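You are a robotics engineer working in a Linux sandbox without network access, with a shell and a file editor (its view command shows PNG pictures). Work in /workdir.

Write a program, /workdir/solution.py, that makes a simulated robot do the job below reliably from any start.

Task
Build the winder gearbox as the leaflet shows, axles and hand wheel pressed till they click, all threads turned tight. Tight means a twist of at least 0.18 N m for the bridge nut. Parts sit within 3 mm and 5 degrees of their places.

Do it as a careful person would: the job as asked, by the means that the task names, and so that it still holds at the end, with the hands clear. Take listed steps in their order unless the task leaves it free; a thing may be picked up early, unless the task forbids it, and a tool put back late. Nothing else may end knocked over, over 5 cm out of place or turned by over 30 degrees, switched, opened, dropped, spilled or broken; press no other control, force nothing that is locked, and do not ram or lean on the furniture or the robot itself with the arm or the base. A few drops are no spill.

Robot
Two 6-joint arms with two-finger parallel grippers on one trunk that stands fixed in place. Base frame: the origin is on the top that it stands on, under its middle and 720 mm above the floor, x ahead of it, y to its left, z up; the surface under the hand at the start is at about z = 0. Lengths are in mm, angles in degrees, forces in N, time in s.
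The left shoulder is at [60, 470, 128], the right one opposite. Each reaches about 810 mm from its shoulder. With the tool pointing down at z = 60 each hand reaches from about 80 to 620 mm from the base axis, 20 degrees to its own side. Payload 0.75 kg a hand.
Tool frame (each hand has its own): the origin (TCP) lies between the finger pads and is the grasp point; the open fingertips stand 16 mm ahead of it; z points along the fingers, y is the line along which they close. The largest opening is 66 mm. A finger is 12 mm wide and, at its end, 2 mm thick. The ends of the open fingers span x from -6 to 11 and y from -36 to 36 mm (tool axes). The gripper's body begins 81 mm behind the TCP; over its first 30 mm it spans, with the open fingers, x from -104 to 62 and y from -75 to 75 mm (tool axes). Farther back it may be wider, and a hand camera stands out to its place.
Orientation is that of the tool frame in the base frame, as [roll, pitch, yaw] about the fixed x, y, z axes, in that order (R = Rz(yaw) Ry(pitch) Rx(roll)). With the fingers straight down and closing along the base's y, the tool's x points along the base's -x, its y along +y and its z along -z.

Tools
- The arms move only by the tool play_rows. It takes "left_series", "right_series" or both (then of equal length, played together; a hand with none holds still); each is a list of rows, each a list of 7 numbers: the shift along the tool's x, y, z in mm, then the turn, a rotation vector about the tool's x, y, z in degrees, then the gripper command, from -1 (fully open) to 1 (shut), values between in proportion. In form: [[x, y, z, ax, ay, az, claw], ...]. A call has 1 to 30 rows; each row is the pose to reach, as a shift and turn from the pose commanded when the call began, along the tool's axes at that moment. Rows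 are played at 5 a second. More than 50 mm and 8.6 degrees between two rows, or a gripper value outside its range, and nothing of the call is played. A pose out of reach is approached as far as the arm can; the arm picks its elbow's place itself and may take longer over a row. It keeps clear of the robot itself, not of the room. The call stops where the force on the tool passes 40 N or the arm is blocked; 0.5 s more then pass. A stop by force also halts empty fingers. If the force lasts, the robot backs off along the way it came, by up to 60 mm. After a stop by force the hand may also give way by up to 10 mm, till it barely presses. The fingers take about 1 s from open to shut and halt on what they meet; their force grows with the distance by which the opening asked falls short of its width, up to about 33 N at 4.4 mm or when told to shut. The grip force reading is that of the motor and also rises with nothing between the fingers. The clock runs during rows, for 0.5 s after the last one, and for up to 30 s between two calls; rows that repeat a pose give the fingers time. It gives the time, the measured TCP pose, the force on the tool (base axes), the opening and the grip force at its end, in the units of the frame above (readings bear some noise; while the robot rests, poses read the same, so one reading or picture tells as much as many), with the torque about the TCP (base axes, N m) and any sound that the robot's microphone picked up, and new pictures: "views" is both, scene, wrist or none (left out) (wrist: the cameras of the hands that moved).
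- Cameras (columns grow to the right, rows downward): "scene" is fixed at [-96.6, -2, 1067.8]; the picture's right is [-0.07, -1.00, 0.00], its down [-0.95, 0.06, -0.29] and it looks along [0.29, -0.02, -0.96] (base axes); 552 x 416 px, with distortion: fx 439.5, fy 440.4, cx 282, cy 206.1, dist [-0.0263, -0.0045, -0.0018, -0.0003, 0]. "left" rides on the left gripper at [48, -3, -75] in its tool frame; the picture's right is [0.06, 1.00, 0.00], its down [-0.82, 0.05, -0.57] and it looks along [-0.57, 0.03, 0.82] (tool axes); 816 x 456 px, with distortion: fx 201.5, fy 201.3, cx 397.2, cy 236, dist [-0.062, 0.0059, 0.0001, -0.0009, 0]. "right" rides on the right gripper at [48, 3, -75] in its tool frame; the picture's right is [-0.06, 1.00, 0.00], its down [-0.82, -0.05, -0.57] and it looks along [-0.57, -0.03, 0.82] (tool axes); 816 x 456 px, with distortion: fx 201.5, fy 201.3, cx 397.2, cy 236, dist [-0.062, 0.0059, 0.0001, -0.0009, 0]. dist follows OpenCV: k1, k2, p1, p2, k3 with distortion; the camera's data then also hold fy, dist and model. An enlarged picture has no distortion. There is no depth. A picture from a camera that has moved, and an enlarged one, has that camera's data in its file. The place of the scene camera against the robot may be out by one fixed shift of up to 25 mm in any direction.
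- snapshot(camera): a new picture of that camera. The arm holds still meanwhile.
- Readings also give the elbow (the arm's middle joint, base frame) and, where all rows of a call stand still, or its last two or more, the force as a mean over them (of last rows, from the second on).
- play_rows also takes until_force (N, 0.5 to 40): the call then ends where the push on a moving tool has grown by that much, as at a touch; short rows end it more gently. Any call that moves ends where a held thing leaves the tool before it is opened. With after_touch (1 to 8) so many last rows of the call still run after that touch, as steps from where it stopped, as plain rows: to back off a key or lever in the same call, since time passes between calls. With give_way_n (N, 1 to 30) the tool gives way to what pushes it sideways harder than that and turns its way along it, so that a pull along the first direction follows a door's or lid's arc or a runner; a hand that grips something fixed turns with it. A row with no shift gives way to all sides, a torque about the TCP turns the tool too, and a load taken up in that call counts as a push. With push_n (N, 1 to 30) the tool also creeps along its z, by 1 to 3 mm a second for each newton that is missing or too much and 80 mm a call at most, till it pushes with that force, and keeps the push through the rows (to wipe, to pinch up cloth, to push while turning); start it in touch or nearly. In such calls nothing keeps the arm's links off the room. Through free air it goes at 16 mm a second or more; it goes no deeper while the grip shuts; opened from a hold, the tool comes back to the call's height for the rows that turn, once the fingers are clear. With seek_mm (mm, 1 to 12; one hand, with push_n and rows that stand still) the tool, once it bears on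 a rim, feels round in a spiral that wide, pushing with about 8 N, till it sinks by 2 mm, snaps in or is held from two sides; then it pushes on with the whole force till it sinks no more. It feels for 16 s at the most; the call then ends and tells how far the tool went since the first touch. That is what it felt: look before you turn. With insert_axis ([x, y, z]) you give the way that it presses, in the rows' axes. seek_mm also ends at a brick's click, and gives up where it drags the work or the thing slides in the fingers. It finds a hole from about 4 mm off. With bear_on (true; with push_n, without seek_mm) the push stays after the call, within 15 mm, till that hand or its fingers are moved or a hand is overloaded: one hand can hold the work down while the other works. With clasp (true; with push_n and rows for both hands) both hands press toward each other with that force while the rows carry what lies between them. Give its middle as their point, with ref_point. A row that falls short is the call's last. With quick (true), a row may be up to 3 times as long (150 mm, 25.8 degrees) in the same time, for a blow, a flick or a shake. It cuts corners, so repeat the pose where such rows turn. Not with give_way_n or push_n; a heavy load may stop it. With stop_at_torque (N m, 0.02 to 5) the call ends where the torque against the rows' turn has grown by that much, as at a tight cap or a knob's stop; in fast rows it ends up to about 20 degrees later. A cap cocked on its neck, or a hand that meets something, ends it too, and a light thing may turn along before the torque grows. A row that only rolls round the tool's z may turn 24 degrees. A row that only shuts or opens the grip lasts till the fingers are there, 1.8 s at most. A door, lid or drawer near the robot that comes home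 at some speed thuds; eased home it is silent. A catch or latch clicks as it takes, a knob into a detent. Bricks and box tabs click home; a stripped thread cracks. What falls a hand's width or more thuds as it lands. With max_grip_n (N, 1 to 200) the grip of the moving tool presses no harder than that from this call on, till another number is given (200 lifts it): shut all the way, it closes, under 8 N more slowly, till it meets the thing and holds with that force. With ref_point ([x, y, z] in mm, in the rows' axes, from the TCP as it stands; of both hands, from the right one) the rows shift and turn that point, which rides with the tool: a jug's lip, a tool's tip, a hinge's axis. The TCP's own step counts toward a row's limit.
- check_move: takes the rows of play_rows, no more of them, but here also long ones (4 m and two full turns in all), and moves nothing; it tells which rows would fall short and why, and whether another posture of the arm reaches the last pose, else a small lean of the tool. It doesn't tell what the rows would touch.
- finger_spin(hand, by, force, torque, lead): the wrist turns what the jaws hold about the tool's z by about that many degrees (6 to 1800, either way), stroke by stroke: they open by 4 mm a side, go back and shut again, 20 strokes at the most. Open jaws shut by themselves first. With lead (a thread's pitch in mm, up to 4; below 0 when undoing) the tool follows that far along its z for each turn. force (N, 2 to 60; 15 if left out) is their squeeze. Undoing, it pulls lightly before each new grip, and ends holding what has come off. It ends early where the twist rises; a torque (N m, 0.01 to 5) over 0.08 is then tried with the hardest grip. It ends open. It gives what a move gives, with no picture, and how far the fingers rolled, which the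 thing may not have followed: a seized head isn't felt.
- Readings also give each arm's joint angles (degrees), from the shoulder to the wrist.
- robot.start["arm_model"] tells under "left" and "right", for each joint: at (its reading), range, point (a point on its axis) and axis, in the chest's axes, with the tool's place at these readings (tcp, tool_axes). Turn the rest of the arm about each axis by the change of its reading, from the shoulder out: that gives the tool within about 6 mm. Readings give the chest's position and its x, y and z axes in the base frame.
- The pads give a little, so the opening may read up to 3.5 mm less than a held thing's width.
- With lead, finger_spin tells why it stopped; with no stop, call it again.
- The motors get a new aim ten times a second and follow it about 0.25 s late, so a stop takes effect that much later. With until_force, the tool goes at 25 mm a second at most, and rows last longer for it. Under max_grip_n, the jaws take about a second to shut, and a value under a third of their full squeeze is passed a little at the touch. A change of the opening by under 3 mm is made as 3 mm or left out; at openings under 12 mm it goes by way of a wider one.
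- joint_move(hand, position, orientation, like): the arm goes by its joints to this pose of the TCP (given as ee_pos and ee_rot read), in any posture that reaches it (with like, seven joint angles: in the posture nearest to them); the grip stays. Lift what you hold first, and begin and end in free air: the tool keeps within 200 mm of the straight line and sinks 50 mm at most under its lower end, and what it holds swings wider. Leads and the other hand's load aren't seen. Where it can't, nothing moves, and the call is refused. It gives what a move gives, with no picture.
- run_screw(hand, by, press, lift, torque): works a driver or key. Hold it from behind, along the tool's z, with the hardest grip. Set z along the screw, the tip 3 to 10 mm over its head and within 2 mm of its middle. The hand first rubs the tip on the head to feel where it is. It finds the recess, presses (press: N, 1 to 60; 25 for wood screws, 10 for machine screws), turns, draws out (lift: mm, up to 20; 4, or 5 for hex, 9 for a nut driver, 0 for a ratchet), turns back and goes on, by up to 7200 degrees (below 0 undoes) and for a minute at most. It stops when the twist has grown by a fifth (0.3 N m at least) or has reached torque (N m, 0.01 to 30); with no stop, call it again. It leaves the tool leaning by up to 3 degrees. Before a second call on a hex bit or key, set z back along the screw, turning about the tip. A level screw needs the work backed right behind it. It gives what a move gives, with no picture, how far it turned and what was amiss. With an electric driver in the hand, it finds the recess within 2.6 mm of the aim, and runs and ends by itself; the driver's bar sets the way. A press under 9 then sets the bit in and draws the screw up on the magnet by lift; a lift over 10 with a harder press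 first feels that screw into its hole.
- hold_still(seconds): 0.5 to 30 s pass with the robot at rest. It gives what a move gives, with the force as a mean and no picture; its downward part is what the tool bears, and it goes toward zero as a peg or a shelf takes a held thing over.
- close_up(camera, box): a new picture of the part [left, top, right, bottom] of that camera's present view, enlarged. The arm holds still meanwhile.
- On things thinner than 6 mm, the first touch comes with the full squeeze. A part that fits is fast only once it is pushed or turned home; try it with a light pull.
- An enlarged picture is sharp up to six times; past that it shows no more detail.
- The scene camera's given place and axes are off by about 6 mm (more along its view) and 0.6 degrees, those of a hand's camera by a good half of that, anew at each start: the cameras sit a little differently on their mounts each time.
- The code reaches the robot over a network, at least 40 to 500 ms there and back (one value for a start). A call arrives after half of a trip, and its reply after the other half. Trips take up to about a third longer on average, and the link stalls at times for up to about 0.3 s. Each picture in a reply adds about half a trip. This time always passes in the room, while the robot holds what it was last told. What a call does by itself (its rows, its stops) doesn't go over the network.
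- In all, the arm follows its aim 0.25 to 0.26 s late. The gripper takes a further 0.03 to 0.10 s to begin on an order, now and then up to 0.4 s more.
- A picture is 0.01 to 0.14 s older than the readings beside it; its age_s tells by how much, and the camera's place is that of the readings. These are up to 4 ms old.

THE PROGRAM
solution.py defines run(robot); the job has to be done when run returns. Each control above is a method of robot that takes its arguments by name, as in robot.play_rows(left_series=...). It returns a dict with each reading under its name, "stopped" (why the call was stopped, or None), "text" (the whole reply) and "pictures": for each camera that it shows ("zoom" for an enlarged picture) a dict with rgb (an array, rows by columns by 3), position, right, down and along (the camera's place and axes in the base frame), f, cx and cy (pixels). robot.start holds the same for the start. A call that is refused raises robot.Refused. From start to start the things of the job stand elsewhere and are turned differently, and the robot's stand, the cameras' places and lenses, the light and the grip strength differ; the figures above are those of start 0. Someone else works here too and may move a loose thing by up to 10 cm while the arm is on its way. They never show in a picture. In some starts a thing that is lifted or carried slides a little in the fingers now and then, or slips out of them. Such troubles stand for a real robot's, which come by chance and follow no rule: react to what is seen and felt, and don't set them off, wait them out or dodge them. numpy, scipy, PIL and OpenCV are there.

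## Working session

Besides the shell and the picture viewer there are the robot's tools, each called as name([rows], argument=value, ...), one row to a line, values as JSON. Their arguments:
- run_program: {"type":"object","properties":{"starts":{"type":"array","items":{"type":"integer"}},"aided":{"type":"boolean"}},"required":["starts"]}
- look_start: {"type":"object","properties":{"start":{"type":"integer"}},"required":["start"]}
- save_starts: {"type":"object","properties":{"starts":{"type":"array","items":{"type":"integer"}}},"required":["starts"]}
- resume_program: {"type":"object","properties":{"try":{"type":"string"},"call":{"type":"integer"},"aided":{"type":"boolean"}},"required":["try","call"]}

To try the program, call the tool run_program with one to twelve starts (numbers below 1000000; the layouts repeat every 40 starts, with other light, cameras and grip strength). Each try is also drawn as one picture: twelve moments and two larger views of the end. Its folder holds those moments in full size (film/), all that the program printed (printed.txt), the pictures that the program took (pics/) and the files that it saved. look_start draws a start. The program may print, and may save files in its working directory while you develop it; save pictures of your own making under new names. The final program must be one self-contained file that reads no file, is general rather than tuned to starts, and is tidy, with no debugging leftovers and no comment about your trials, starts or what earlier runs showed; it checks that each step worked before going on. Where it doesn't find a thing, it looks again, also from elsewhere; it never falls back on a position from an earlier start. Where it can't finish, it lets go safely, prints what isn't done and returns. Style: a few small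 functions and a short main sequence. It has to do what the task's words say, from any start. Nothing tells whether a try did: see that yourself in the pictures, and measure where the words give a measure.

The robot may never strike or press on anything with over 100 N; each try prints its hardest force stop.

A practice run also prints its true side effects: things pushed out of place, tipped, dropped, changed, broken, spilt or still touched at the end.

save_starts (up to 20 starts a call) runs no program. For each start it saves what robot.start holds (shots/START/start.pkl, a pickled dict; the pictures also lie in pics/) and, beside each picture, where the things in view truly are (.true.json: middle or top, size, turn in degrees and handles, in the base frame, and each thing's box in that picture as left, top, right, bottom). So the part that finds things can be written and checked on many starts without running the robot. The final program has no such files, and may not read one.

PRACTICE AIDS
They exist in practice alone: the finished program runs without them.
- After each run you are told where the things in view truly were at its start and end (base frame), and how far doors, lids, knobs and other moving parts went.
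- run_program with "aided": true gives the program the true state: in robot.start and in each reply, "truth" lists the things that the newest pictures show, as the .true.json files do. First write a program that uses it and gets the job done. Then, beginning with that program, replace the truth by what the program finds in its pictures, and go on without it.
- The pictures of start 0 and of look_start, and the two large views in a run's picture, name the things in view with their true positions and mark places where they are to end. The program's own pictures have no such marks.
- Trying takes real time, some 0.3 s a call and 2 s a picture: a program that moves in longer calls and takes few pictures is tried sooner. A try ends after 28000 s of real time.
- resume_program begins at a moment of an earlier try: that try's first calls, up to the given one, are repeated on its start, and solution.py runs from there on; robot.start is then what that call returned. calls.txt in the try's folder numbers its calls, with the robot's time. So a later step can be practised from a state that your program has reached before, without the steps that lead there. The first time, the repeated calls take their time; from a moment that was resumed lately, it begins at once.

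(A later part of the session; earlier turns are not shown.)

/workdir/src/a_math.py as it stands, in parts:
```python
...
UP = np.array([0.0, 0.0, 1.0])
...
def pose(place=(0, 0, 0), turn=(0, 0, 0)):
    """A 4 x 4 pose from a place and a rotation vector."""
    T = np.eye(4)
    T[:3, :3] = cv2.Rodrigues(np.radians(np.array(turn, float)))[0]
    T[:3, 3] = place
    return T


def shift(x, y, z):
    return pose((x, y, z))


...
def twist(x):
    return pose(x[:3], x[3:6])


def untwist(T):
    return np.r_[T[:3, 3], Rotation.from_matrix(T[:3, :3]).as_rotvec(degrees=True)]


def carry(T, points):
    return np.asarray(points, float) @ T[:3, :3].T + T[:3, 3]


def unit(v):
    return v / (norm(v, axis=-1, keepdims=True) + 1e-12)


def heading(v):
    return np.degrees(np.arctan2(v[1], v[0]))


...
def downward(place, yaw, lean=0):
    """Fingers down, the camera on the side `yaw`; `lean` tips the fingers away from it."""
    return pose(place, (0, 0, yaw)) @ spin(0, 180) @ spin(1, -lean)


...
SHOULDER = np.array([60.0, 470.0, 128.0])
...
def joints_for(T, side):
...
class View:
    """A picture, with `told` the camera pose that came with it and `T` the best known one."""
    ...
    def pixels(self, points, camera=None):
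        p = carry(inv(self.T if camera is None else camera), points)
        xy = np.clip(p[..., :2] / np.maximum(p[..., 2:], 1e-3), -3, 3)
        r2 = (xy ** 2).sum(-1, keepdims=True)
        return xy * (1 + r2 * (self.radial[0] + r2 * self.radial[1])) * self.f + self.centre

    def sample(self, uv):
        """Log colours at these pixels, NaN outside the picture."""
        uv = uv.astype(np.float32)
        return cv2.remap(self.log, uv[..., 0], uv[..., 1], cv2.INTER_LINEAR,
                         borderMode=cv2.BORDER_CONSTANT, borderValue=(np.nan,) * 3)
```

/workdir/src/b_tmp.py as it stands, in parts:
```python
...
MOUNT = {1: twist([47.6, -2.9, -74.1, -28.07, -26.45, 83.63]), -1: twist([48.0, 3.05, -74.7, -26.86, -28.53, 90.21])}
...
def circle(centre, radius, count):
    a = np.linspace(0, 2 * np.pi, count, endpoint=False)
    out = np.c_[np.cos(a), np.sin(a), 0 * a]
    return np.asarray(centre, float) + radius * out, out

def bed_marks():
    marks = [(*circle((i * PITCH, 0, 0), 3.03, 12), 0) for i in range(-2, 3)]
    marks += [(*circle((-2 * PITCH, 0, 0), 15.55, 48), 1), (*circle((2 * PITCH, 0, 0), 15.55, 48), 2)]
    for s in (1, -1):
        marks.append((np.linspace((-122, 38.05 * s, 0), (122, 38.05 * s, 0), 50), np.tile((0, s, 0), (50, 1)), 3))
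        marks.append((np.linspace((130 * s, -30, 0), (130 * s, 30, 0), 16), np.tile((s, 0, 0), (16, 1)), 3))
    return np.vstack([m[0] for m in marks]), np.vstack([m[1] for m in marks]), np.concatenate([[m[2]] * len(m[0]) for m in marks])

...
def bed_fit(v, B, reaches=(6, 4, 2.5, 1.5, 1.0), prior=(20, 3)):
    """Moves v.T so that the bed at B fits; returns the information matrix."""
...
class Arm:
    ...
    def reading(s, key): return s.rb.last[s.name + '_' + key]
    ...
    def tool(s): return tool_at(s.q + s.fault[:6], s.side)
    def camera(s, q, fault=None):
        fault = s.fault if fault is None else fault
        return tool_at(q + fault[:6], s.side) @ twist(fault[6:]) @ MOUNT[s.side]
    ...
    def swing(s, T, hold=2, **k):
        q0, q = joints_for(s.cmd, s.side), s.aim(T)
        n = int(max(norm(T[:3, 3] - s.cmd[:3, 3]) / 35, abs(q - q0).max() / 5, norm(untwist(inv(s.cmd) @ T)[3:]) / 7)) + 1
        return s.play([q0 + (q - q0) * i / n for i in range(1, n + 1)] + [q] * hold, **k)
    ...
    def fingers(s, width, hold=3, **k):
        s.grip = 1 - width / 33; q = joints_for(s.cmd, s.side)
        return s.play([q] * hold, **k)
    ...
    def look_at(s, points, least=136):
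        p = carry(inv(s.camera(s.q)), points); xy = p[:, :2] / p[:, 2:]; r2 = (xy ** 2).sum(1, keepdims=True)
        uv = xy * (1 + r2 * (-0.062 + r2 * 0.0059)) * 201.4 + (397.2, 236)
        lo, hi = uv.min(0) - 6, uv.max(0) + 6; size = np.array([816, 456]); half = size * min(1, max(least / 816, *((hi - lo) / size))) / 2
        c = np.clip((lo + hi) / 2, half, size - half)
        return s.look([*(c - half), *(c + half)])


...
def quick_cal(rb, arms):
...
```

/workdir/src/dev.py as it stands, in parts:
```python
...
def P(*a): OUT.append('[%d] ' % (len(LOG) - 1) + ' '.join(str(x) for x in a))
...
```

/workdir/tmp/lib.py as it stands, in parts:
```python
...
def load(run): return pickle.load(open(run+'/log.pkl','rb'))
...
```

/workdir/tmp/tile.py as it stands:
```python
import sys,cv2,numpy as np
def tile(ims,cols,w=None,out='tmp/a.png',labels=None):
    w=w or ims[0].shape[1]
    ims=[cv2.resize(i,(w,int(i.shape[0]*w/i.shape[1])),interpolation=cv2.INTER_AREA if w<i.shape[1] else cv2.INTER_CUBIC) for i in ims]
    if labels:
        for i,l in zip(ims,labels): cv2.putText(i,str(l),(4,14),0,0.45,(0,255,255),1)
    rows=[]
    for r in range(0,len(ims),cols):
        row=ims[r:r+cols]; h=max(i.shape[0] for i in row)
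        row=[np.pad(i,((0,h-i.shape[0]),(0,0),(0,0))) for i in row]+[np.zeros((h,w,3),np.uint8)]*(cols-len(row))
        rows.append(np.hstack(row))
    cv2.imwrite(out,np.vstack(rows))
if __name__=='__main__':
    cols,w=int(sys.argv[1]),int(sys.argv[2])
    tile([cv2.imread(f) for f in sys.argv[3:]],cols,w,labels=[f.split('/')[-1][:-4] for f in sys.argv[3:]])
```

View /workdir/tmp/a.png

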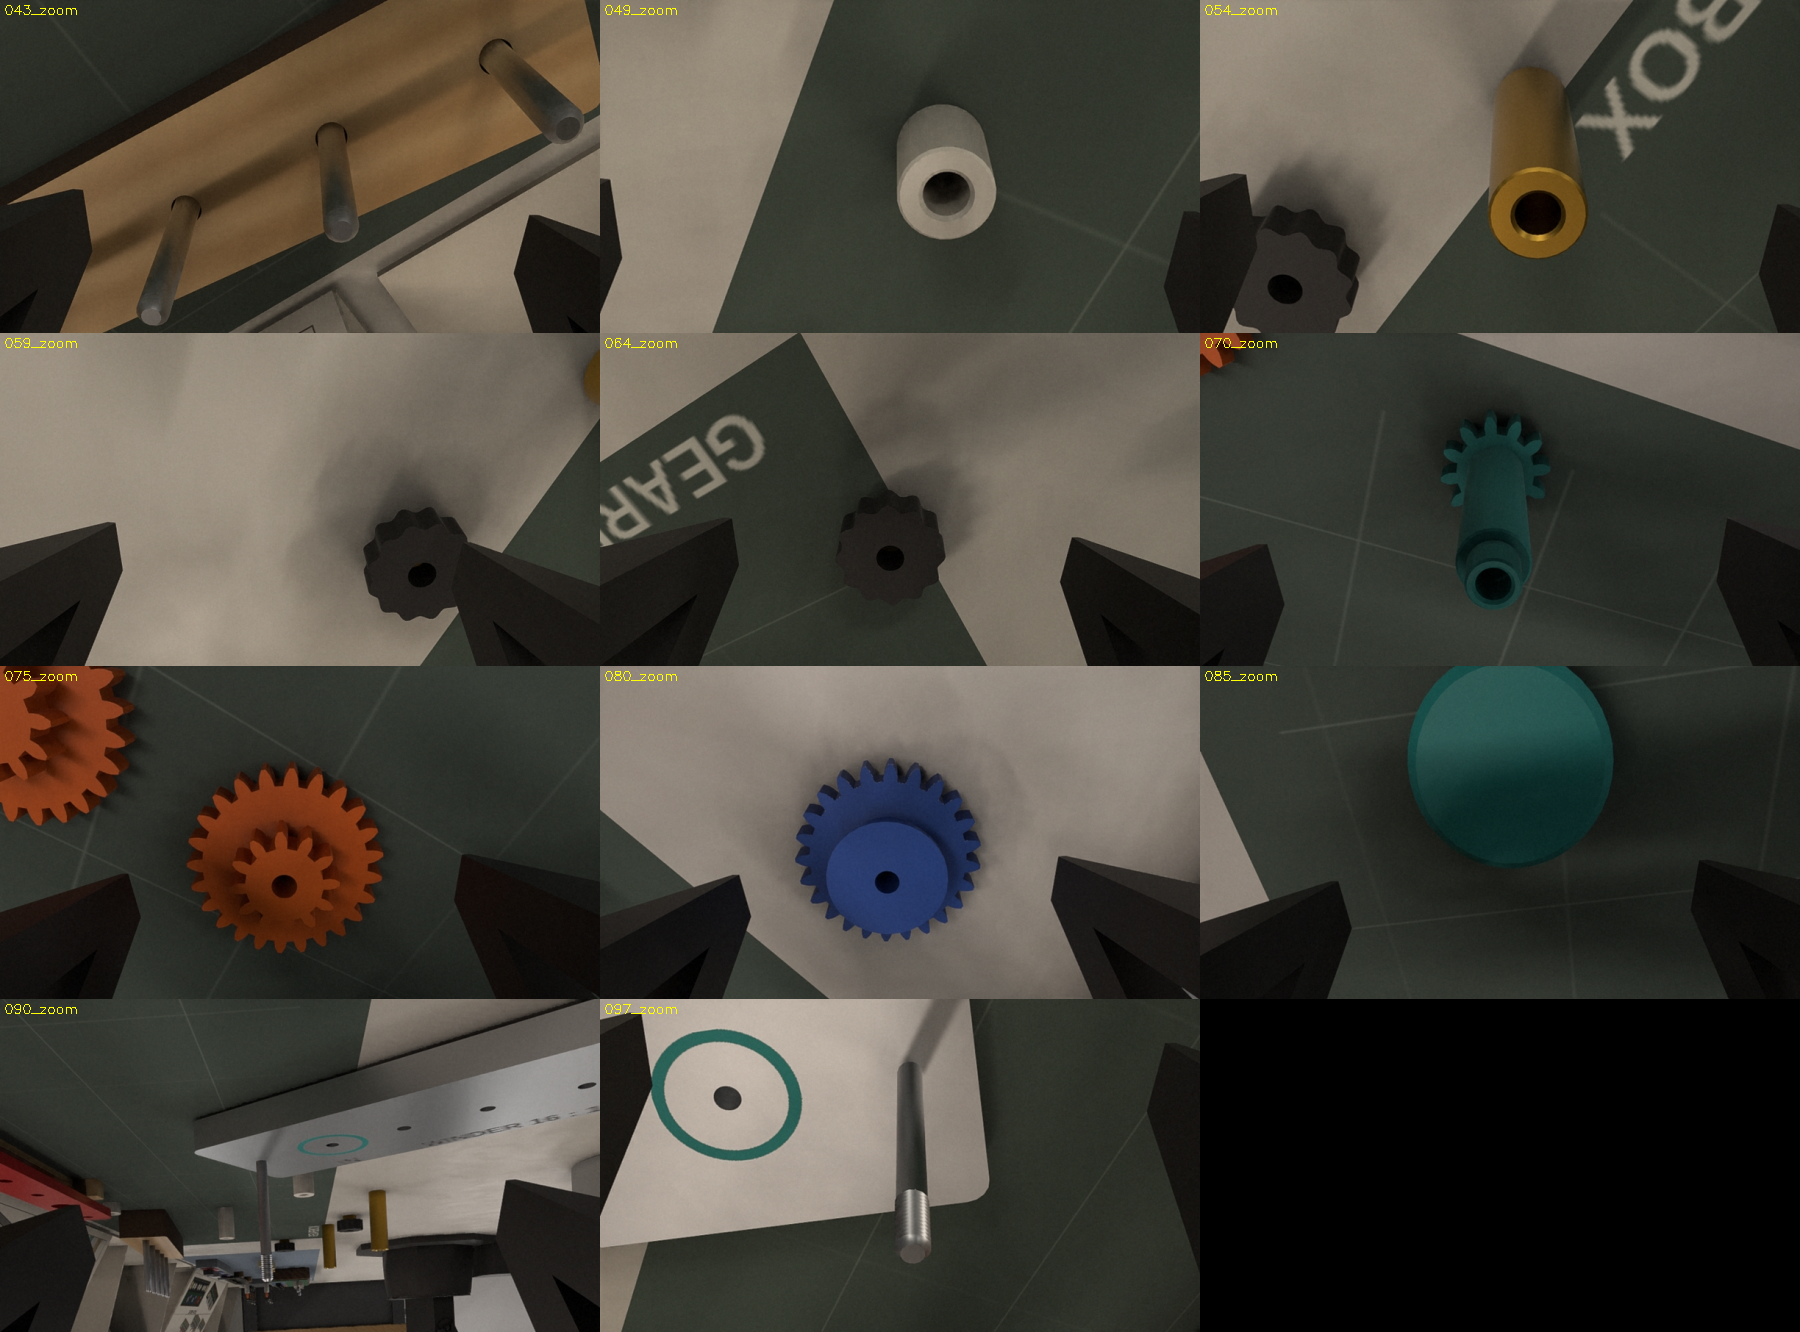

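```bash
cd /workdir; cat > src/c_fit.py <<'EOF'

def outline(profile, eye):
    """Points and directions of the edges that a turned part shows to an eye in its own frame."""
    profile = np.asarray(profile, float)
    points, tangents, which = [], [], []
    for k, (radius, height) in enumerate(profile):
        ring, out = circle((0, 0, height), radius, int(24 + 3 * radius))
        points.append(ring); tangents.append(np.cross(UP, out)); which += [k] * len(ring)
    for k, ((r0, z0), (r1, z1)) in enumerate(zip(profile, profile[1:])):
        if z1 - z0 > 2:
            for side in (1, -1):
                a = np.arctan2(eye[1], eye[0]) + side * np.arccos(min(1, r0 / norm(eye[:2])))
                z = np.arange(z0 + 0.5, z1, 1.0)
                points.append(np.c_[r0 * np.cos(a) + 0 * z, r0 * np.sin(a) + 0 * z, z]); tangents.append(np.tile(UP, (len(z), 1))); which += [k] * len(z)
    points, tangents, which = np.vstack(points), np.vstack(tangents), np.array(which)
    ray = points[:, None] + unit(eye - points)[:, None] * np.geomspace(0.5, 80, 24)[:, None]
    top = profile[:, 1].argmax()
    r, z = norm(ray[..., :2], axis=-1), ray[..., 2]
    outer = np.interp(z, profile[:top + 1, 1] + 1e-6 * np.arange(top + 1), profile[:top + 1, 0], 0, 0)
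    inner = np.interp(z, profile[:top:-1, 1], profile[:top:-1, 0]) if top + 1 < len(profile) else 0
    seen = ~((r < outer - 0.05) & (r > inner + 0.05)).any(1)
    return points[seen], tangents[seen], which[seen]


def edge_scan(view, points, tangents, reach, step=0.1):
    """The strength of colour edges across each point, `reach` mm to either side."""
    uv = view.pixels(points)
    along = view.pixels(points + 0.1 * tangents) - uv
    normal = unit(np.c_[along[:, 1], -along[:, 0]])
    scale = view.f[0] / norm(points - view.T[:3, 3], axis=1)
    offsets = np.arange(-reach - 0.6, reach + 0.6, step)
    tangent = np.c_[-normal[:, 1], normal[:, 0]]
    line = uv[:, None] + (normal * scale[:, None])[:, None] * offsets[:, None]
    colours = np.mean([view.sample(line + (tangent * scale[:, None])[:, None] * s) for s in (-0.25, 0, 0.25)], axis=0)
    sigma = max(1.2, 1.2 / np.median(scale) / step)
    strength = np.nan_to_num(norm(gaussian_filter1d(colours, sigma, axis=1, order=1), axis=2)) * sigma * 2.5
    return uv, normal, scale, offsets, strength


def find_edges(view, points, tangents, reach):
    uv, normal, scale, offsets, strength = edge_scan(view, points, tangents, reach)
    peak = (strength >= np.roll(strength, 1, 1)) & (strength > np.roll(strength, -1, 1)) & (abs(offsets) < reach)
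    score = np.where(peak, np.minimum(strength, 0.3) * np.exp(-(offsets / reach) ** 2), 0)
    i = np.clip(score.argmax(1), 1, len(offsets) - 2); j = np.arange(len(i))
    a, b, c = strength[j, i - 1], strength[j, i], strength[j, i + 1]
    off = offsets[i] + 0.1 * np.clip((a - c) / (2 * (a - 2 * b + c) - 1e-9), -1, 1)
    weight = np.where(score[j, i] > 0, np.clip(b / 0.15 - 0.3, 0, 1), 0)
    return uv + normal * (scale * off)[:, None], normal / scale[:, None], weight


def match(view, T, profile, reach, step):
    """Slides a standing part over the table; returns the best pose and its score."""
    points, tangents, _ = outline(profile, carry(inv(T), view.T[:3, 3]))
    points, tangents = carry(T, points), tangents @ T[:3, :3].T
    uv = view.pixels(points); along = view.pixels(points + 0.1 * tangents) - uv; normal = unit(np.c_[along[:, 1], -along[:, 0]])
    scale = view.f[0] / norm(T[:3, 3] - view.T[:3, 3])
    sigma = max(1.0, 0.6 * step * scale)
    blur = cv2.GaussianBlur(view.log, (0, 0), sigma)
    g = np.dstack([cv2.Sobel(blur, -1, 1, 0), cv2.Sobel(blur, -1, 0, 1)]) * sigma * 2.5 / 8
    x, y = np.meshgrid(*[np.arange(-reach, reach + step / 2, step)] * 2); moves = np.c_[x.ravel(), y.ravel(), 0 * x.ravel()]
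    at = view.pixels(points + moves[:, None]).astype(np.float32)
    gx, gy = (cv2.remap(np.ascontiguousarray(h), at[..., 0], at[..., 1], cv2.INTER_LINEAR) for h in (g[..., :3], g[..., 3:]))
    across = norm(gx * normal[:, :1] + gy * normal[:, 1:], axis=2); whole = np.sqrt((gx ** 2 + gy ** 2).sum(2))
    score = ((2 * across ** 2 - whole ** 2) / (whole ** 2 + 0.08 ** 2)).mean(1)
    k = score.argmax()
    return pose(moves[k]) @ T, score[k]
EOF
cat > tmp/off.py <<'EOF'
import sys,pickle,glob
exec(open('/workdir/src/a_math.py').read()); exec(open('/workdir/src/b_tmp.py').read()); exec(open('/workdir/src/c_fit.py').read())
sys.path.insert(0,'/workdir/tmp'); from tile import tile
np.set_printoptions(suppress=True, linewidth=200, precision=2)
def zooms(run,faults=None):
    L=pickle.load(open(f'/workdir/runs/{run}/log.pkl','rb')); out=[]
    for i,(n,k,r) in enumerate(L):
        if n=='close_up' and k['camera']!='scene':
            side=1 if k['camera']=='left' else -1
            v=View(r['pictures']['zoom']); v.side=side; v.i=i; v.q=joints_for(v.told@inv(MOUNT[side]),side)
            if faults: A=Arm(None,side); A.fault=faults[side]; v.T=A.camera(v.q)
            out.append(v)
    return out
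def draw(v,pts,col=(0,0,255),im=None,gain=1.6):
    if im is None: im=np.clip(v.rgb[...,::-1]*gain,0,255).astype(np.uint8).copy()
    for u in v.pixels(pts): cv2.circle(im,(int(u[0]*8),int(u[1]*8)),8,col,-1,cv2.LINE_AA,3)
    return im
EOF
cat > tmp/t8.py <<'EOF'
exec(open('/workdir/tmp/off.py').read())
st=pickle.load(open('runs/009_start21/state.pkl','rb')); Z={v.i:v for v in zooms('009_start21',st['faults'])}; print(list(Z))
jobs=[('axle',32,(399,212,6),lambda d:[(d[0],14),(d[0],d[2]-d[3]),(d[1],d[2])],[3,1.8,64,1.2]),
('spacer',36,(243,-27,0),lambda d:[(d[0],0),(d[0],d[1]),(d[2],d[1]),(d[3],d[1]-d[2]+d[3])],[6.5,18,3.9,3.2]),
('pillar',40,(217,229,0),lambda d:[(d[0],0),(d[0],d[1]-d[4]),(d[0]-d[4],d[1]),(d[2],d[1]),(d[3],d[1]-d[2]+d[3])],[6.5,48,4,3.2,.6]),
('input',53,(246,-400,0),lambda d:[(d[0],8),(d[0],d[1]-d[5]),(d[0]-d[5],d[1]),(d[2],d[1]),(d[2],d[3]-d[6]),(d[2]-d[6],d[3]),(d[4],d[3])],[7,59,5,67,3.2,.8,.8]),
('output',61,(167,-324,0),lambda d:[(d[0],8),(d[0],d[1]),(d[2],d[1])],[15,20,3.15]),
('wheel',65,(365,-490,0),lambda d:[(d[0],d[3]),(d[0],d[1]-d[2]),(d[0]-d[2],d[1])],[20,14,1.5,4]),
]
ims=[]
for name,i,p,fn,d0 in jobs:
    v=Z[i]; T=pose(p); T,s=match(v,T,fn(d0),20,1); T,s=match(v,T,fn(d0),1.5,.25); d=np.array(d0,float); x=T[:2,3]
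    for reach in (1,.6,.4,.3):
        T=pose((*x,p[2])); pr=np.array(fn(d)); pts,tg,wh=outline(pr,carry(inv(T),v.T[:3,3])); uv,n,w=find_edges(v,carry(T,pts),tg,reach)
        line=tg[:,2]>.5
        def f(y):
            q=np.array(fn(y[2:])); P=pts.copy(); P[:,:2]*=(q[wh,0]/pr[wh,0])[:,None]; P[~line,2]=q[wh[~line],1]
            return np.r_[((v.pixels(P+[*y[:2],p[2]])-uv)*n).sum(1)*w,(y[2:]-d0)*.02]
        r=least_squares(f,np.r_[x,d],loss='cauchy',f_scale=reach/4); x,d=r.x[:2],r.x[2:]
    print(name,round(s,2),x,d,np.median(abs(r.fun)).round(3))
    im=draw(v,carry(T,pts)); c=v.pixels(carry(T,pts)).mean(0).astype(int); x0=np.clip(c[0]-200,0,416); ims.append(im[:,x0:x0+400])
tile(ims,3,600)
EOF
python3 tmp/t8.py
```

```text
[5, 7, 10, 12, 15, 18, 20, 23, 25, 28, 32, 36, 40, 44, 48, 53, 57, 61, 65, 69, 74, 76]
axle 0.55 [401.13 215.97] [ 2.84  1.97 64.41  0.82] 0.042
spacer 0.86 [247.56 -24.89] [ 6.67 17.19  3.77  3.17] 0.031
pillar 0.66 [219.47 232.08] [ 6.83 47.09  3.76  3.14  0.41] 0.024
input 0.66 [ 252.37 -398.92] [ 6.98 58.65  4.99 66.61  3.67  0.44  0.37] 0.054
output 0.75 [ 173.28 -323.12] [15.67 17.65  3.1 ] 0.018
wheel 0.44 [ 347.25 -489.92] [20.49 11.38  1.84  6.73] 0.006
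```

View /workdir/tmp/a.png

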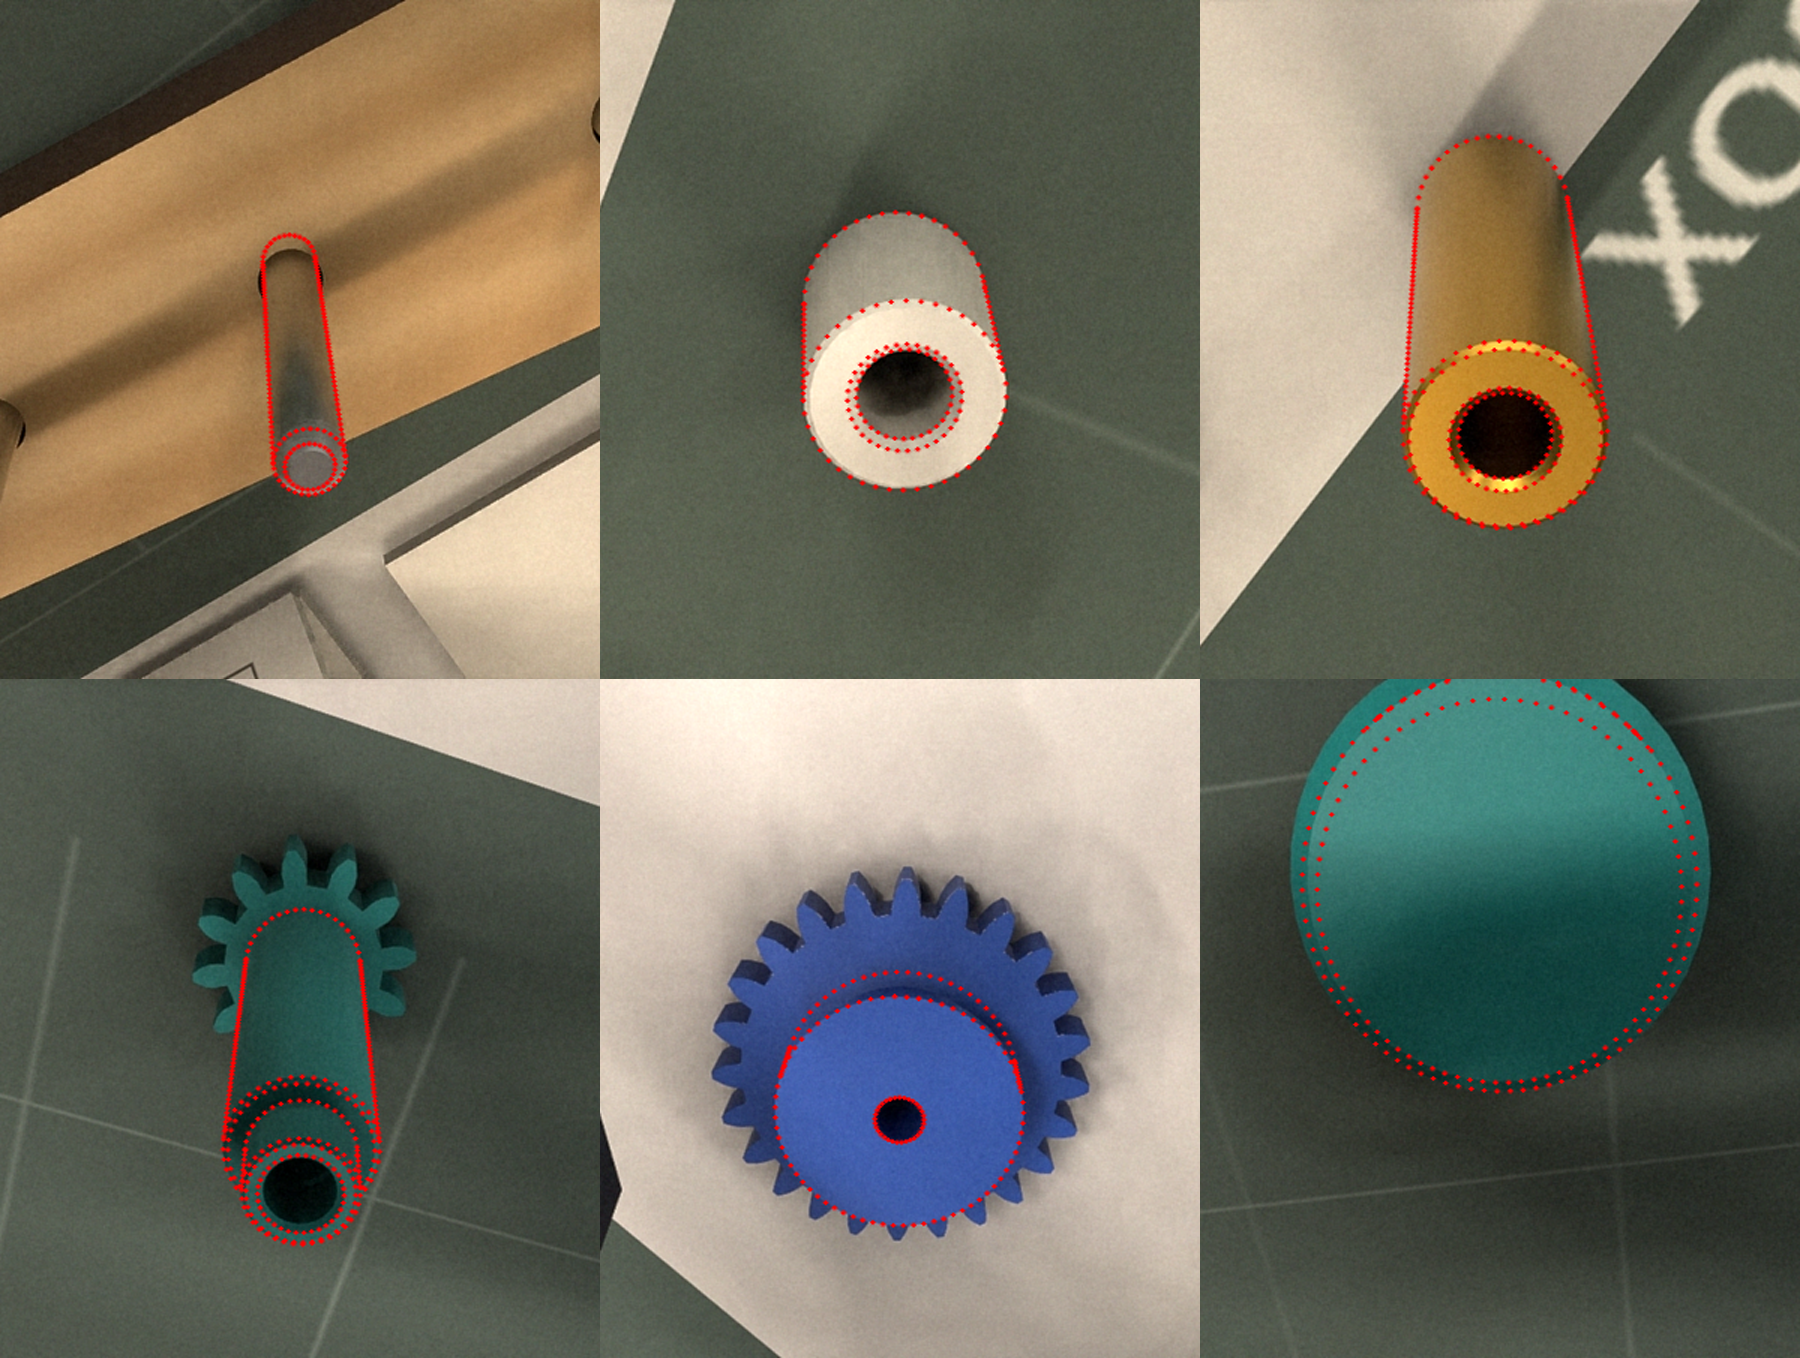

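```bash
cd /workdir; cat >> src/c_fit.py <<'EOF'


def fit(view, T, profile, prior, reaches=(1.5, 1.0, 0.6, 0.4)):
    """Refines a part's pose; `prior` is how far each of its six freedoms may be off."""
    x = np.zeros(6)
    for reach in reaches:
        now = T @ twist(x)
        points, tangents, _ = outline(profile, carry(inv(now), view.T[:3, 3]))
        uv, normal, weight = find_edges(view, carry(now, points), tangents @ now[:3, :3].T, reach)
        misfit = lambda x: np.r_[((view.pixels(carry(T @ twist(x), points)) - uv) * normal).sum(1) * weight, 0.3 * x / prior]
        r = least_squares(misfit, x, loss="cauchy", f_scale=reach / 3); x = r.x
    return T @ twist(x), np.mean((abs(r.fun[:-6]) < 0.2 * weight) * weight)

def tube(h): return [(6.5, 0), (6.5, h - 0.4), (6.1, h), (3.75, h), (3.15, h - 0.6)]
AXLE = [(1.8, 0), (3, 1.2), (3, 62.8), (1.8, 64)]
EOF
cat > src/dev.py <<'EOF'

import pickle, os, time
np.set_printoptions(suppress=True, linewidth=200, precision=2)
LOG = []
OUT = []
class Rec:
    def __init__(s, robot): s.r = robot; s.start = robot.start; s.Refused = robot.Refused; s.last = robot.start; LOG.append(('start', {}, robot.start))
    def __getattr__(s, n):
        def f(**k):
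            r = getattr(s.r, n)(**k); LOG.append((n, k, r))
            if 'left_ee_pos' in r: s.last = r
            return r
        return f
def P(*a): OUT.append('[%d] ' % (len(LOG) - 1) + ' '.join(str(x) for x in a))
def save(**state):
    pickle.dump(LOG, open('log.pkl', 'wb')); open('out.txt', 'w').write('\n'.join(OUT) + '\n'); pickle.dump(state, open('state.pkl', 'wb'))
def truth(rb, name): return [np.array(t['centre']) * [1, 1, 0] for t in rb.start['truth'] if t['name'] == name]
def mark(v, pts, name, im=None, col=(0, 0, 255)):
    if im is None: im = np.clip(v.rgb[..., ::-1] * 1.5, 0, 255).astype(np.uint8).copy()
    for u in v.pixels(pts): cv2.circle(im, (int(u[0] * 8), int(u[1] * 8)), 7, col, -1, cv2.LINE_AA, 3)
    cv2.imwrite('m%03d_%s.png' % (len(LOG) - 1, name), im); return im
def shown(v, T, prof): return carry(T, outline(prof, carry(inv(T), v.T[:3, 3]))[0])
def box(T, r, h): return carry(T, [(x, y, z) for x in (-r, r) for y in (-r, r) for z in (0, h)])
def say(A, tag):
    r = A.rb.last; extra = [l for l in r['text'].split('\n') if not l.startswith(('left_', 'right_', 'chest', 'time'))]
    P(tag, 't', r['time'], 'at', A.tool[:3, 3], 'F', A.reading('ft_force'), 'M', A.reading('moment'), 'w', A.reading('gripper_width'), A.reading('finger_force'), '|', r['stopped'], extra)
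def settle(A, T, tol=0.5, tries=5):
    A.line(T)
    for i in range(tries):
        e = T[:3, 3] - A.tool[:3, 3]
        if norm(e[:2]) < tol: break
        A.line(T)
    P('settle', i, T[:3, 3] - A.tool[:3, 3], untwist(inv(A.tool) @ T)[3:])
def raw(A, rows, **k):
    return A.rb.play_rows(**{A.name + '_series': [[*r, A.grip] for r in rows]}, views='none', **k)
def store(arms, **k): return dict(faults={s: a.fault for s, a in arms.items()}, cmd={s: a.cmd for s, a in arms.items()}, grip={s: a.grip for s, a in arms.items()}, **k)
def restore(arms, run):
    st = pickle.load(open(f'/workdir/runs/{run}/state.pkl', 'rb'))
    for s, a in arms.items(): a.fault, a.cmd, a.grip = st['faults'][s], st['cmd'][s], st['grip'][s]
    return st
EOF
cat > tmp/mk.sh <<'EOF'
cd /workdir; cat src/a_math.py src/b_tmp.py src/c_fit.py src/dev.py - > solution.py
EOF
sh tmp/mk.sh <<'EOF'
def run(robot):
    rb=Rec(robot); arms={1:Arm(rb,1),-1:Arm(rb,-1)}; st={}
    try:
        B,obs=quick_cal(rb,arms); st=dict(B=B,obs=obs,truth=rb.start['truth'])
    finally: save(**store(arms,**st))
EOF
```

```text
(no output)
```

run_program(starts=[0], aided=true)

```text
start 0: the program ran to its end; ended at 86 s after 29 calls; force stops 0; side effects: none; picture: runs/010_start0/film.png
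truly, at the start (base frame, mm): gearbox bed middle [213.0, 36.0, 39.0], turned -102.0 degrees; short spacer middle [295.0, 310.0, 4.0], turned 98.0 degrees; medium spacer middle [298.0, 371.0, 9.0], turned 66.0 degrees; long spacer middle [132.0, 202.0, 13.0], turned 2.0 degrees; input gear middle [182.0, -403.0, 34.0], turned -75.0 degrees; double gear middle [333.0, -167.0, 9.0], turned -42.0 degrees; double gear middle [87.0, -269.0, 9.0], turned -8.0 degrees; double gear middle [109.0, -156.0, 9.0], turned 8.0 degrees; output gear middle [277.0, -267.0, 10.0], turned 142.0 degrees; pillar middle [207.0, 362.0, 24.0], turned 174.0 degrees; pillar middle [308.0, 188.0, 24.0], turned 51.0 degrees; gearbox bridge middle [350.0, 40.0, 15.0], turned -90.0 degrees; gear axle middle [355.0, 391.0, 38.0], turned -90.0 degrees; gear axle middle [355.0, 353.0, 38.0], turned -90.0 degrees; gear axle middle [355.0, 315.0, 38.0], turned -90.0 degrees; gear axle middle [355.0, 277.0, 38.0], turned -90.0 degrees
truly, at the end (base frame, mm): gearbox bed middle [213.0, 36.0, 39.0], turned -102.0 degrees; short spacer middle [295.0, 310.0, 4.0], turned 98.0 degrees; medium spacer middle [298.0, 371.0, 9.0], turned 66.0 degrees; long spacer middle [132.0, 202.0, 13.0], turned 2.0 degrees; input gear middle [182.0, -403.0, 34.0], turned -75.0 degrees; double gear middle [333.0, -167.0, 9.0], turned -42.0 degrees; double gear middle [87.0, -269.0, 9.0], turned -8.0 degrees; double gear middle [109.0, -156.0, 9.0], turned 8.0 degrees; output gear middle [277.0, -267.0, 10.0], turned 142.0 degrees; pillar middle [207.0, 362.0, 24.0], turned 174.0 degrees; pillar middle [308.0, 188.0, 24.0], turned 51.0 degrees; gearbox bridge middle [350.0, 40.0, 15.0], turned -90.0 degrees; gear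 axle middle [355.0, 391.0, 38.0], turned -90.0 degrees; gear axle middle [355.0, 353.0, 38.0], turned -90.0 degrees; gear axle middle [355.0, 315.0, 38.0], turned -90.0 degrees; gear axle middle [355.0, 277.0, 38.0], turned -90.0 degrees
```

```bash
cd /workdir; cat runs/010_start0/out.txt; tail -3 runs/010_start0/calls.txt
sh tmp/mk.sh <<'EOF'
def run(robot):
    rb=Rec(robot); arms={1:Arm(rb,1),-1:Arm(rb,-1)}; st=restore(arms,'010_start0'); B=st['B']; L=arms[1]
    try:
        p=np.array([355.,277,6]); az=heading(p-SHOULDER); yaw=180
        L.swing(downward(p+[0,0,140],yaw)); L.fingers(30); L.line(downward(p+[0,0,90],yaw),hold=3)
        T=pose(p); v=L.look_at(box(T,10,64)); prof=[(3,14)]+AXLE[2:]
        T,s=match(v,T,prof,12,.7); T,g=fit(v,T,prof,np.array([2,2,1,1,1,1]),(1,.6,.4)); P('axle',s,g,untwist(T)); mark(v,shown(v,T,prof),'axle')
        G=downward(T[:3,3]+[0,0,58],yaw); settle(L,G,1); L.fingers(0,hold=6); say(L,'grip'); H=inv(L.tool)@T
        L.line(shift(0,0,40)@L.tool,step=10); say(L,'lift')
        hole=carry(B,(0,0,0)); yaw=heading(hole-SHOULDER)+180
        L.line(shift(0,0,50)@L.tool,step=30,hold=0); L.swing(downward(hole+[0,0,120],yaw)); L.line(downward(hole+[0,0,70],yaw),hold=3)
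        v=L.look_at(box(L.tool@H,10,64)); T,g=fit(v,L.tool@H,AXLE,np.array([2,2,2,2,2,2])); P('inhand',g,untwist(inv(H)@inv(L.tool)@T)); mark(v,shown(v,T,AXLE),'held'); H=inv(L.tool)@T
        v=L.look_at(carry(B,[(-100,-45,0),(100,45,0),(-100,45,0),(100,-45,0)])); T0=v.T; info,n=bed_fit(v,B,(4,2.5,1.5,1)); B1=T0@inv(v.T)@B; P('bed',n,untwist(inv(B)@B1)); mark(v,carry(B,bed_marks()[0]),'bed')
        goal=lambda z,dx=0: (lambda W: pose(carry(B1,(dx,0,z))-W[:3,3])@L.tool)(L.tool@H)
        settle(L,goal(4)); say(L,'above'); P('tip',carry(inv(B1)@L.tool@H,[(0,0,0),(0,0,64)])); v=L.look_at(box(L.tool@H,10,20))
        st.update(H=H,B1=B1)
    finally: save(**{**st,**store(arms)})
EOF
```

```text
[5] cal 1 164 0.37 [ 0.    0.35  1.02 -1.26  3.12  0.04  0.09 -0.02 -1.11  0.05  0.12  0.  ] [ 190.18   37.49   14.     -0.     -0.   -101.12]
[7] cal 1 231 1.22 [ 0.   -0.89  2.27  0.24  2.77 -0.09  3.61 -0.71  0.14  0.32  0.09 -0.  ] [ 195.69   47.53   14.     -0.     -0.   -101.17]
[10] cal 1 147 1.45 [-0.    0.06  0.93  0.3   3.35 -1.27  3.05 -0.6   1.15  0.58 -0.1  -0.05] [198.97  43.43  14.    -0.    -0.   -99.93]
[12] cal 1 195 1.81 [-0.    0.55 -0.11  0.94  3.22  0.21  2.39 -1.34  3.66  0.41  0.07  0.01] [ 203.69   37.59   14.     -0.     -0.   -101.56]
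[15] cal 1 174 1.79 [ 0.    0.43  0.    1.01  3.26 -0.02  2.37 -1.29  3.59  0.38  0.07 -0.  ] [ 204.17   38.54   14.     -0.     -0.   -101.39]
[18] cal -1 256 1.65 [-0.3   0.08  1.22  4.   -0.1  -1.08  1.13 -0.48  0.73 -0.18 -0.06 -0.04] [ 200.93   37.61   14.     -0.     -0.   -101.84]
[20] cal -1 235 1.57 [-0.59 -0.44  1.76  3.95 -0.   -1.4  -2.46  1.12  1.7  -0.1  -0.1  -0.06] [ 202.     38.04   14.     -0.     -0.   -101.71]
[23] cal -1 258 1.46 [-0.93 -0.99  2.34  4.5  -0.25 -1.59 -3.93  0.84  3.25 -0.22  0.16 -0.06] [ 200.84   37.78   14.     -0.     -0.   -101.88]
[25] cal -1 220 1.5 [-0.65 -0.65  0.28  3.76  1.43 -1.55 -4.13  0.57 11.08 -0.39  0.15 -0.06] [ 203.24   38.96   14.     -0.     -0.   -101.61]
[28] cal -1 207 1.48 [-0.7  -0.55  0.17  3.78  1.5  -1.6  -4.02  0.62 10.97 -0.38  0.08 -0.06] [ 203.45   39.14   14.     -0.     -0.   -101.6 ]
27 78.9 s play_rows
28 79.3 s close_up
29 86.0 s play_rows
```

resume_program(try="010_start0", call=29, aided=true)

```text
start 0: the program ran to its end; ended at 117 s after 17 calls; force stops 0; side effects: gb axle3 is still touched; picture: runs/011_start0/film.png
truly, at the start (base frame, mm): gearbox bed middle [213.0, 36.0, 39.0], turned -102.0 degrees; short spacer middle [295.0, 310.0, 4.0], turned 98.0 degrees; medium spacer middle [298.0, 371.0, 9.0], turned 66.0 degrees; long spacer middle [132.0, 202.0, 13.0], turned 2.0 degrees; input gear middle [182.0, -403.0, 34.0], turned -75.0 degrees; double gear middle [333.0, -167.0, 9.0], turned -42.0 degrees; double gear middle [87.0, -269.0, 9.0], turned -8.0 degrees; double gear middle [109.0, -156.0, 9.0], turned 8.0 degrees; output gear middle [277.0, -267.0, 10.0], turned 142.0 degrees; pillar middle [207.0, 362.0, 24.0], turned 174.0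 degrees; pillar middle [308.0, 188.0, 24.0], turned 51.0 degrees; gearbox bridge middle [350.0, 40.0, 15.0], turned -90.0 degrees; gear axle middle [355.0, 391.0, 38.0], turned -90.0 degrees; gear axle middle [355.0, 353.0, 38.0], turned -90.0 degrees; gear axle middle [355.0, 315.0, 38.0], turned -90.0 degrees; gear axle middle [355.0, 277.0, 38.0], turned -90.0 degrees
truly, at the end (base frame, mm): gearbox bed middle [213.0, 36.0, 39.0], turned -102.0 degrees; short spacer middle [295.0, 310.0, 4.0], turned 98.0 degrees; medium spacer middle [298.0, 371.0, 9.0], turned 66.0 degrees; long spacer middle [132.0, 202.0, 13.0], turned 2.0 degrees; input gear middle [182.0, -403.0, 34.0], turned -75.0 degrees; double gear middle [333.0, -167.0, 9.0], turned -42.0 degrees; double gear middle [87.0, -269.0, 9.0], turned -8.0 degrees; double gear middle [109.0, -156.0, 9.0], turned 8.0 degrees; output gear middle [277.0, -267.0, 10.0], turned 142.0 degrees; pillar middle [207.0, 362.0, 24.0], turned 174.0 degrees; pillar middle [308.0, 188.0, 24.0], turned 51.0 degrees; gearbox bridge middle [350.0, 40.0, 15.0], turned -90.0 degrees; gear axle middle [355.0, 392.0, 38.0], turned -90.0 degrees; gear axle middle [355.0, 354.0, 38.0], turned -90.0 degrees; gear axle middle [355.0, 316.0, 38.0], turned -90.0 degrees; gear axle middle [211.0, 37.0, 55.0], turned -162.0 degrees
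```

```bash
cd /workdir; cat runs/011_start0/out.txt; tail -2 runs/011_start0/calls.txt; ls runs/011_start0/pics | tail -4; python3 tmp/tile.py 2 816 runs/011_start0/m*.png $(ls runs/011_start0/pics/*zoom.png | tail -1)
```

```text
[4] axle 0.4923642207840515 0.6638458079203544 [343.05 280.65   5.42  -0.46   0.64   0.  ]
[5] settle 0 [-0.47 -0.38 -0.63] [-0.13  0.1  -0.01]
[6] grip t 98.4 at [342.67 280.59  63.69] F [0.6, 1.7, 5.5] M [0.01, 0.11, -0.06] w 4.4 32.8 | None ["left joints allow a turn about the tool's z of: [210.0, -140.0]"]
[7] lift t 100.7 at [343.37 280.79 106.08] F [0.5, -0.2, -5.4] M [-0.05, -0.08, -0.06] w 4.4 32.9 | None ["left joints allow a turn about the tool's z of: [210.0, -140.0]"]
[11] inhand 0.5717990838571243 [ 1.61  0.09 -5.15 -0.27  2.    0.  ]
[12] bed 138 [ 0.32  0.48 -0.16 -0.21 -0.62 -0.05]
[16] settle 3 [0.22 0.25 0.26] [-0.03 -0.01 -0.31]
[16] above t 115.9 at [203.18  40.13  81.02] F [2.4, -7.5, -0.6] M [-0.08, -0.11, 0.06] w 4.4 32.5 | None ["left joints allow a turn about the tool's z of: [170.0, -170.0]"]
[16] tip [[ 0.3  -0.2   3.73]
 [ 3.28  2.01 67.62]]
45 115.9 s play_rows
46 116.3 s close_up
056_zoom.json
056_zoom.png
062_zoom.json
062_zoom.png
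```

View /workdir/tmp/a.png

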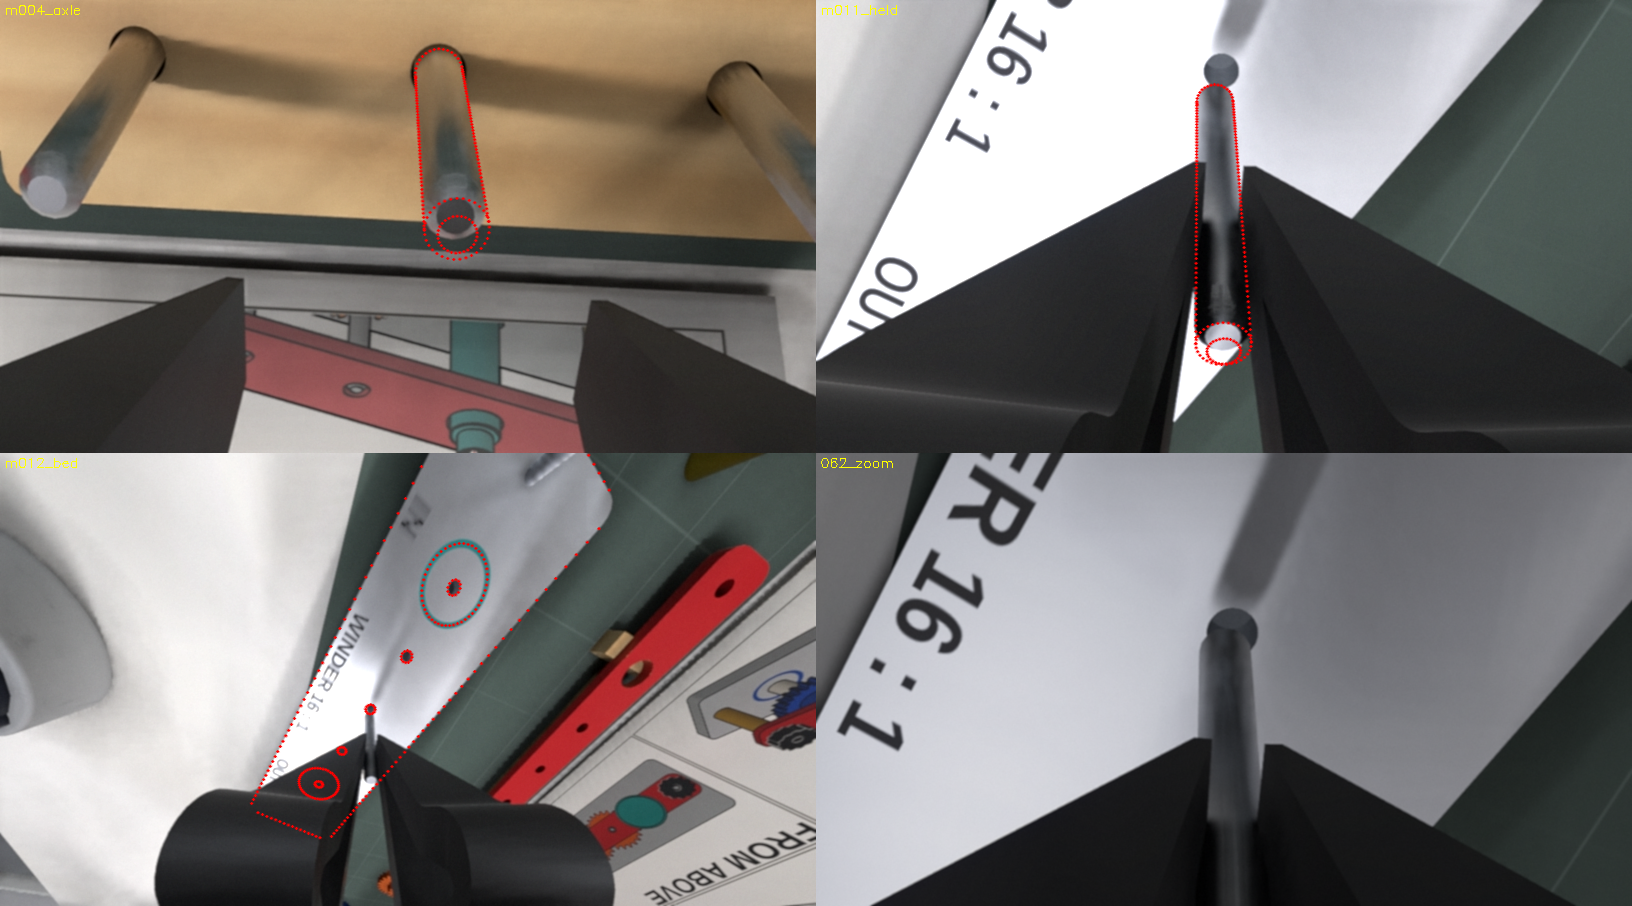

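```bash
cd /workdir; sh tmp/mk.sh <<'EOF'
def run(robot):
    rb=Rec(robot); arms={1:Arm(rb,1),-1:Arm(rb,-1)}; st=restore(arms,'011_start0'); B=st['B']; L=arms[1]; H,B1=st['H'],st['B1']
    tip=lambda: P('tip',carry(inv(B1)@L.tool@H,[(0,0,0),(0,0,64)]).ravel())
    try:
        raw(L,[[0]*6]*3,push_n=10,seek_mm=5); say(L,'seek10'); tip(); v=L.look_at(box(L.tool@H,10,64))
        raw(L,[[0]*6]*5); say(L,'still'); tip()
        raw(L,[[0]*6]*10,push_n=20); say(L,'push20'); tip()
        raw(L,[[0]*6]*10,push_n=30); say(L,'push30'); tip(); v=L.look_at(box(L.tool@H,10,64))
        raw(L,[[0]*6]*5); say(L,'still'); tip()
        for i in range(4): raw(L,[[0,0,3,0,0,0],[0,0,6,0,0,0],[0,0,6,0,0,0]]); say(L,'down'); tip()
    finally: save(**{**st,**store(arms)})
EOF
```

```text
(no output)
```

resume_program(try="011_start0", call=46, aided=true)

```text
start 0: the program ran to its end; ended at 152 s after 11 calls; force stops 1, the hardest at 43 N; side effects: gb base is still touched; gb axle3 is still touched; picture: runs/012_start0/film.png
truly, at the start (base frame, mm): gearbox bed middle [213.0, 36.0, 39.0], turned -102.0 degrees; short spacer middle [295.0, 310.0, 4.0], turned 98.0 degrees; medium spacer middle [298.0, 371.0, 9.0], turned 66.0 degrees; long spacer middle [132.0, 202.0, 13.0], turned 2.0 degrees; input gear middle [182.0, -403.0, 34.0], turned -75.0 degrees; double gear middle [333.0, -167.0, 9.0], turned -42.0 degrees; double gear middle [87.0, -269.0, 9.0], turned -8.0 degrees; double gear middle [109.0, -156.0, 9.0], turned 8.0 degrees; output gear middle [277.0, -267.0, 10.0], turned 142.0 degrees; pillar middle [207.0, 362.0, 24.0], turned 174.0 degrees; pillar middle [308.0, 188.0, 24.0], turned 51.0 degrees; gearbox bridge middle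 [350.0, 40.0, 15.0], turned -90.0 degrees; gear axle middle [355.0, 391.0, 38.0], turned -90.0 degrees; gear axle middle [355.0, 353.0, 38.0], turned -90.0 degrees; gear axle middle [355.0, 315.0, 38.0], turned -90.0 degrees; gear axle middle [355.0, 277.0, 38.0], turned -90.0 degrees
truly, at the end (base frame, mm): gearbox bed middle [212.0, 39.0, 39.0], turned -102.0 degrees; short spacer middle [295.0, 310.0, 4.0], turned 98.0 degrees; medium spacer middle [298.0, 371.0, 9.0], turned 66.0 degrees; long spacer middle [132.0, 202.0, 13.0], turned 2.0 degrees; input gear middle [182.0, -403.0, 34.0], turned -75.0 degrees; double gear middle [333.0, -167.0, 9.0], turned -42.0 degrees; double gear middle [87.0, -269.0, 9.0], turned -8.0 degrees; double gear middle [109.0, -156.0, 9.0], turned 8.0 degrees; output gear middle [277.0, -267.0, 10.0], turned 142.0 degrees; pillar middle [207.0, 362.0, 24.0], turned 174.0 degrees; pillar middle [308.0, 188.0, 24.0], turned 51.0 degrees; gearbox bridge middle [350.0, 40.0, 15.0], turned -90.0 degrees; gear axle middle [355.0, 392.0, 38.0], turned -90.0 degrees; gear axle middle [355.0, 354.0, 38.0], turned -90.0 degrees; gear axle middle [355.0, 316.0, 38.0], turned -90.0 degrees; gear axle middle [222.0, 7.0, 21.0], turned -162.0 degrees
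```

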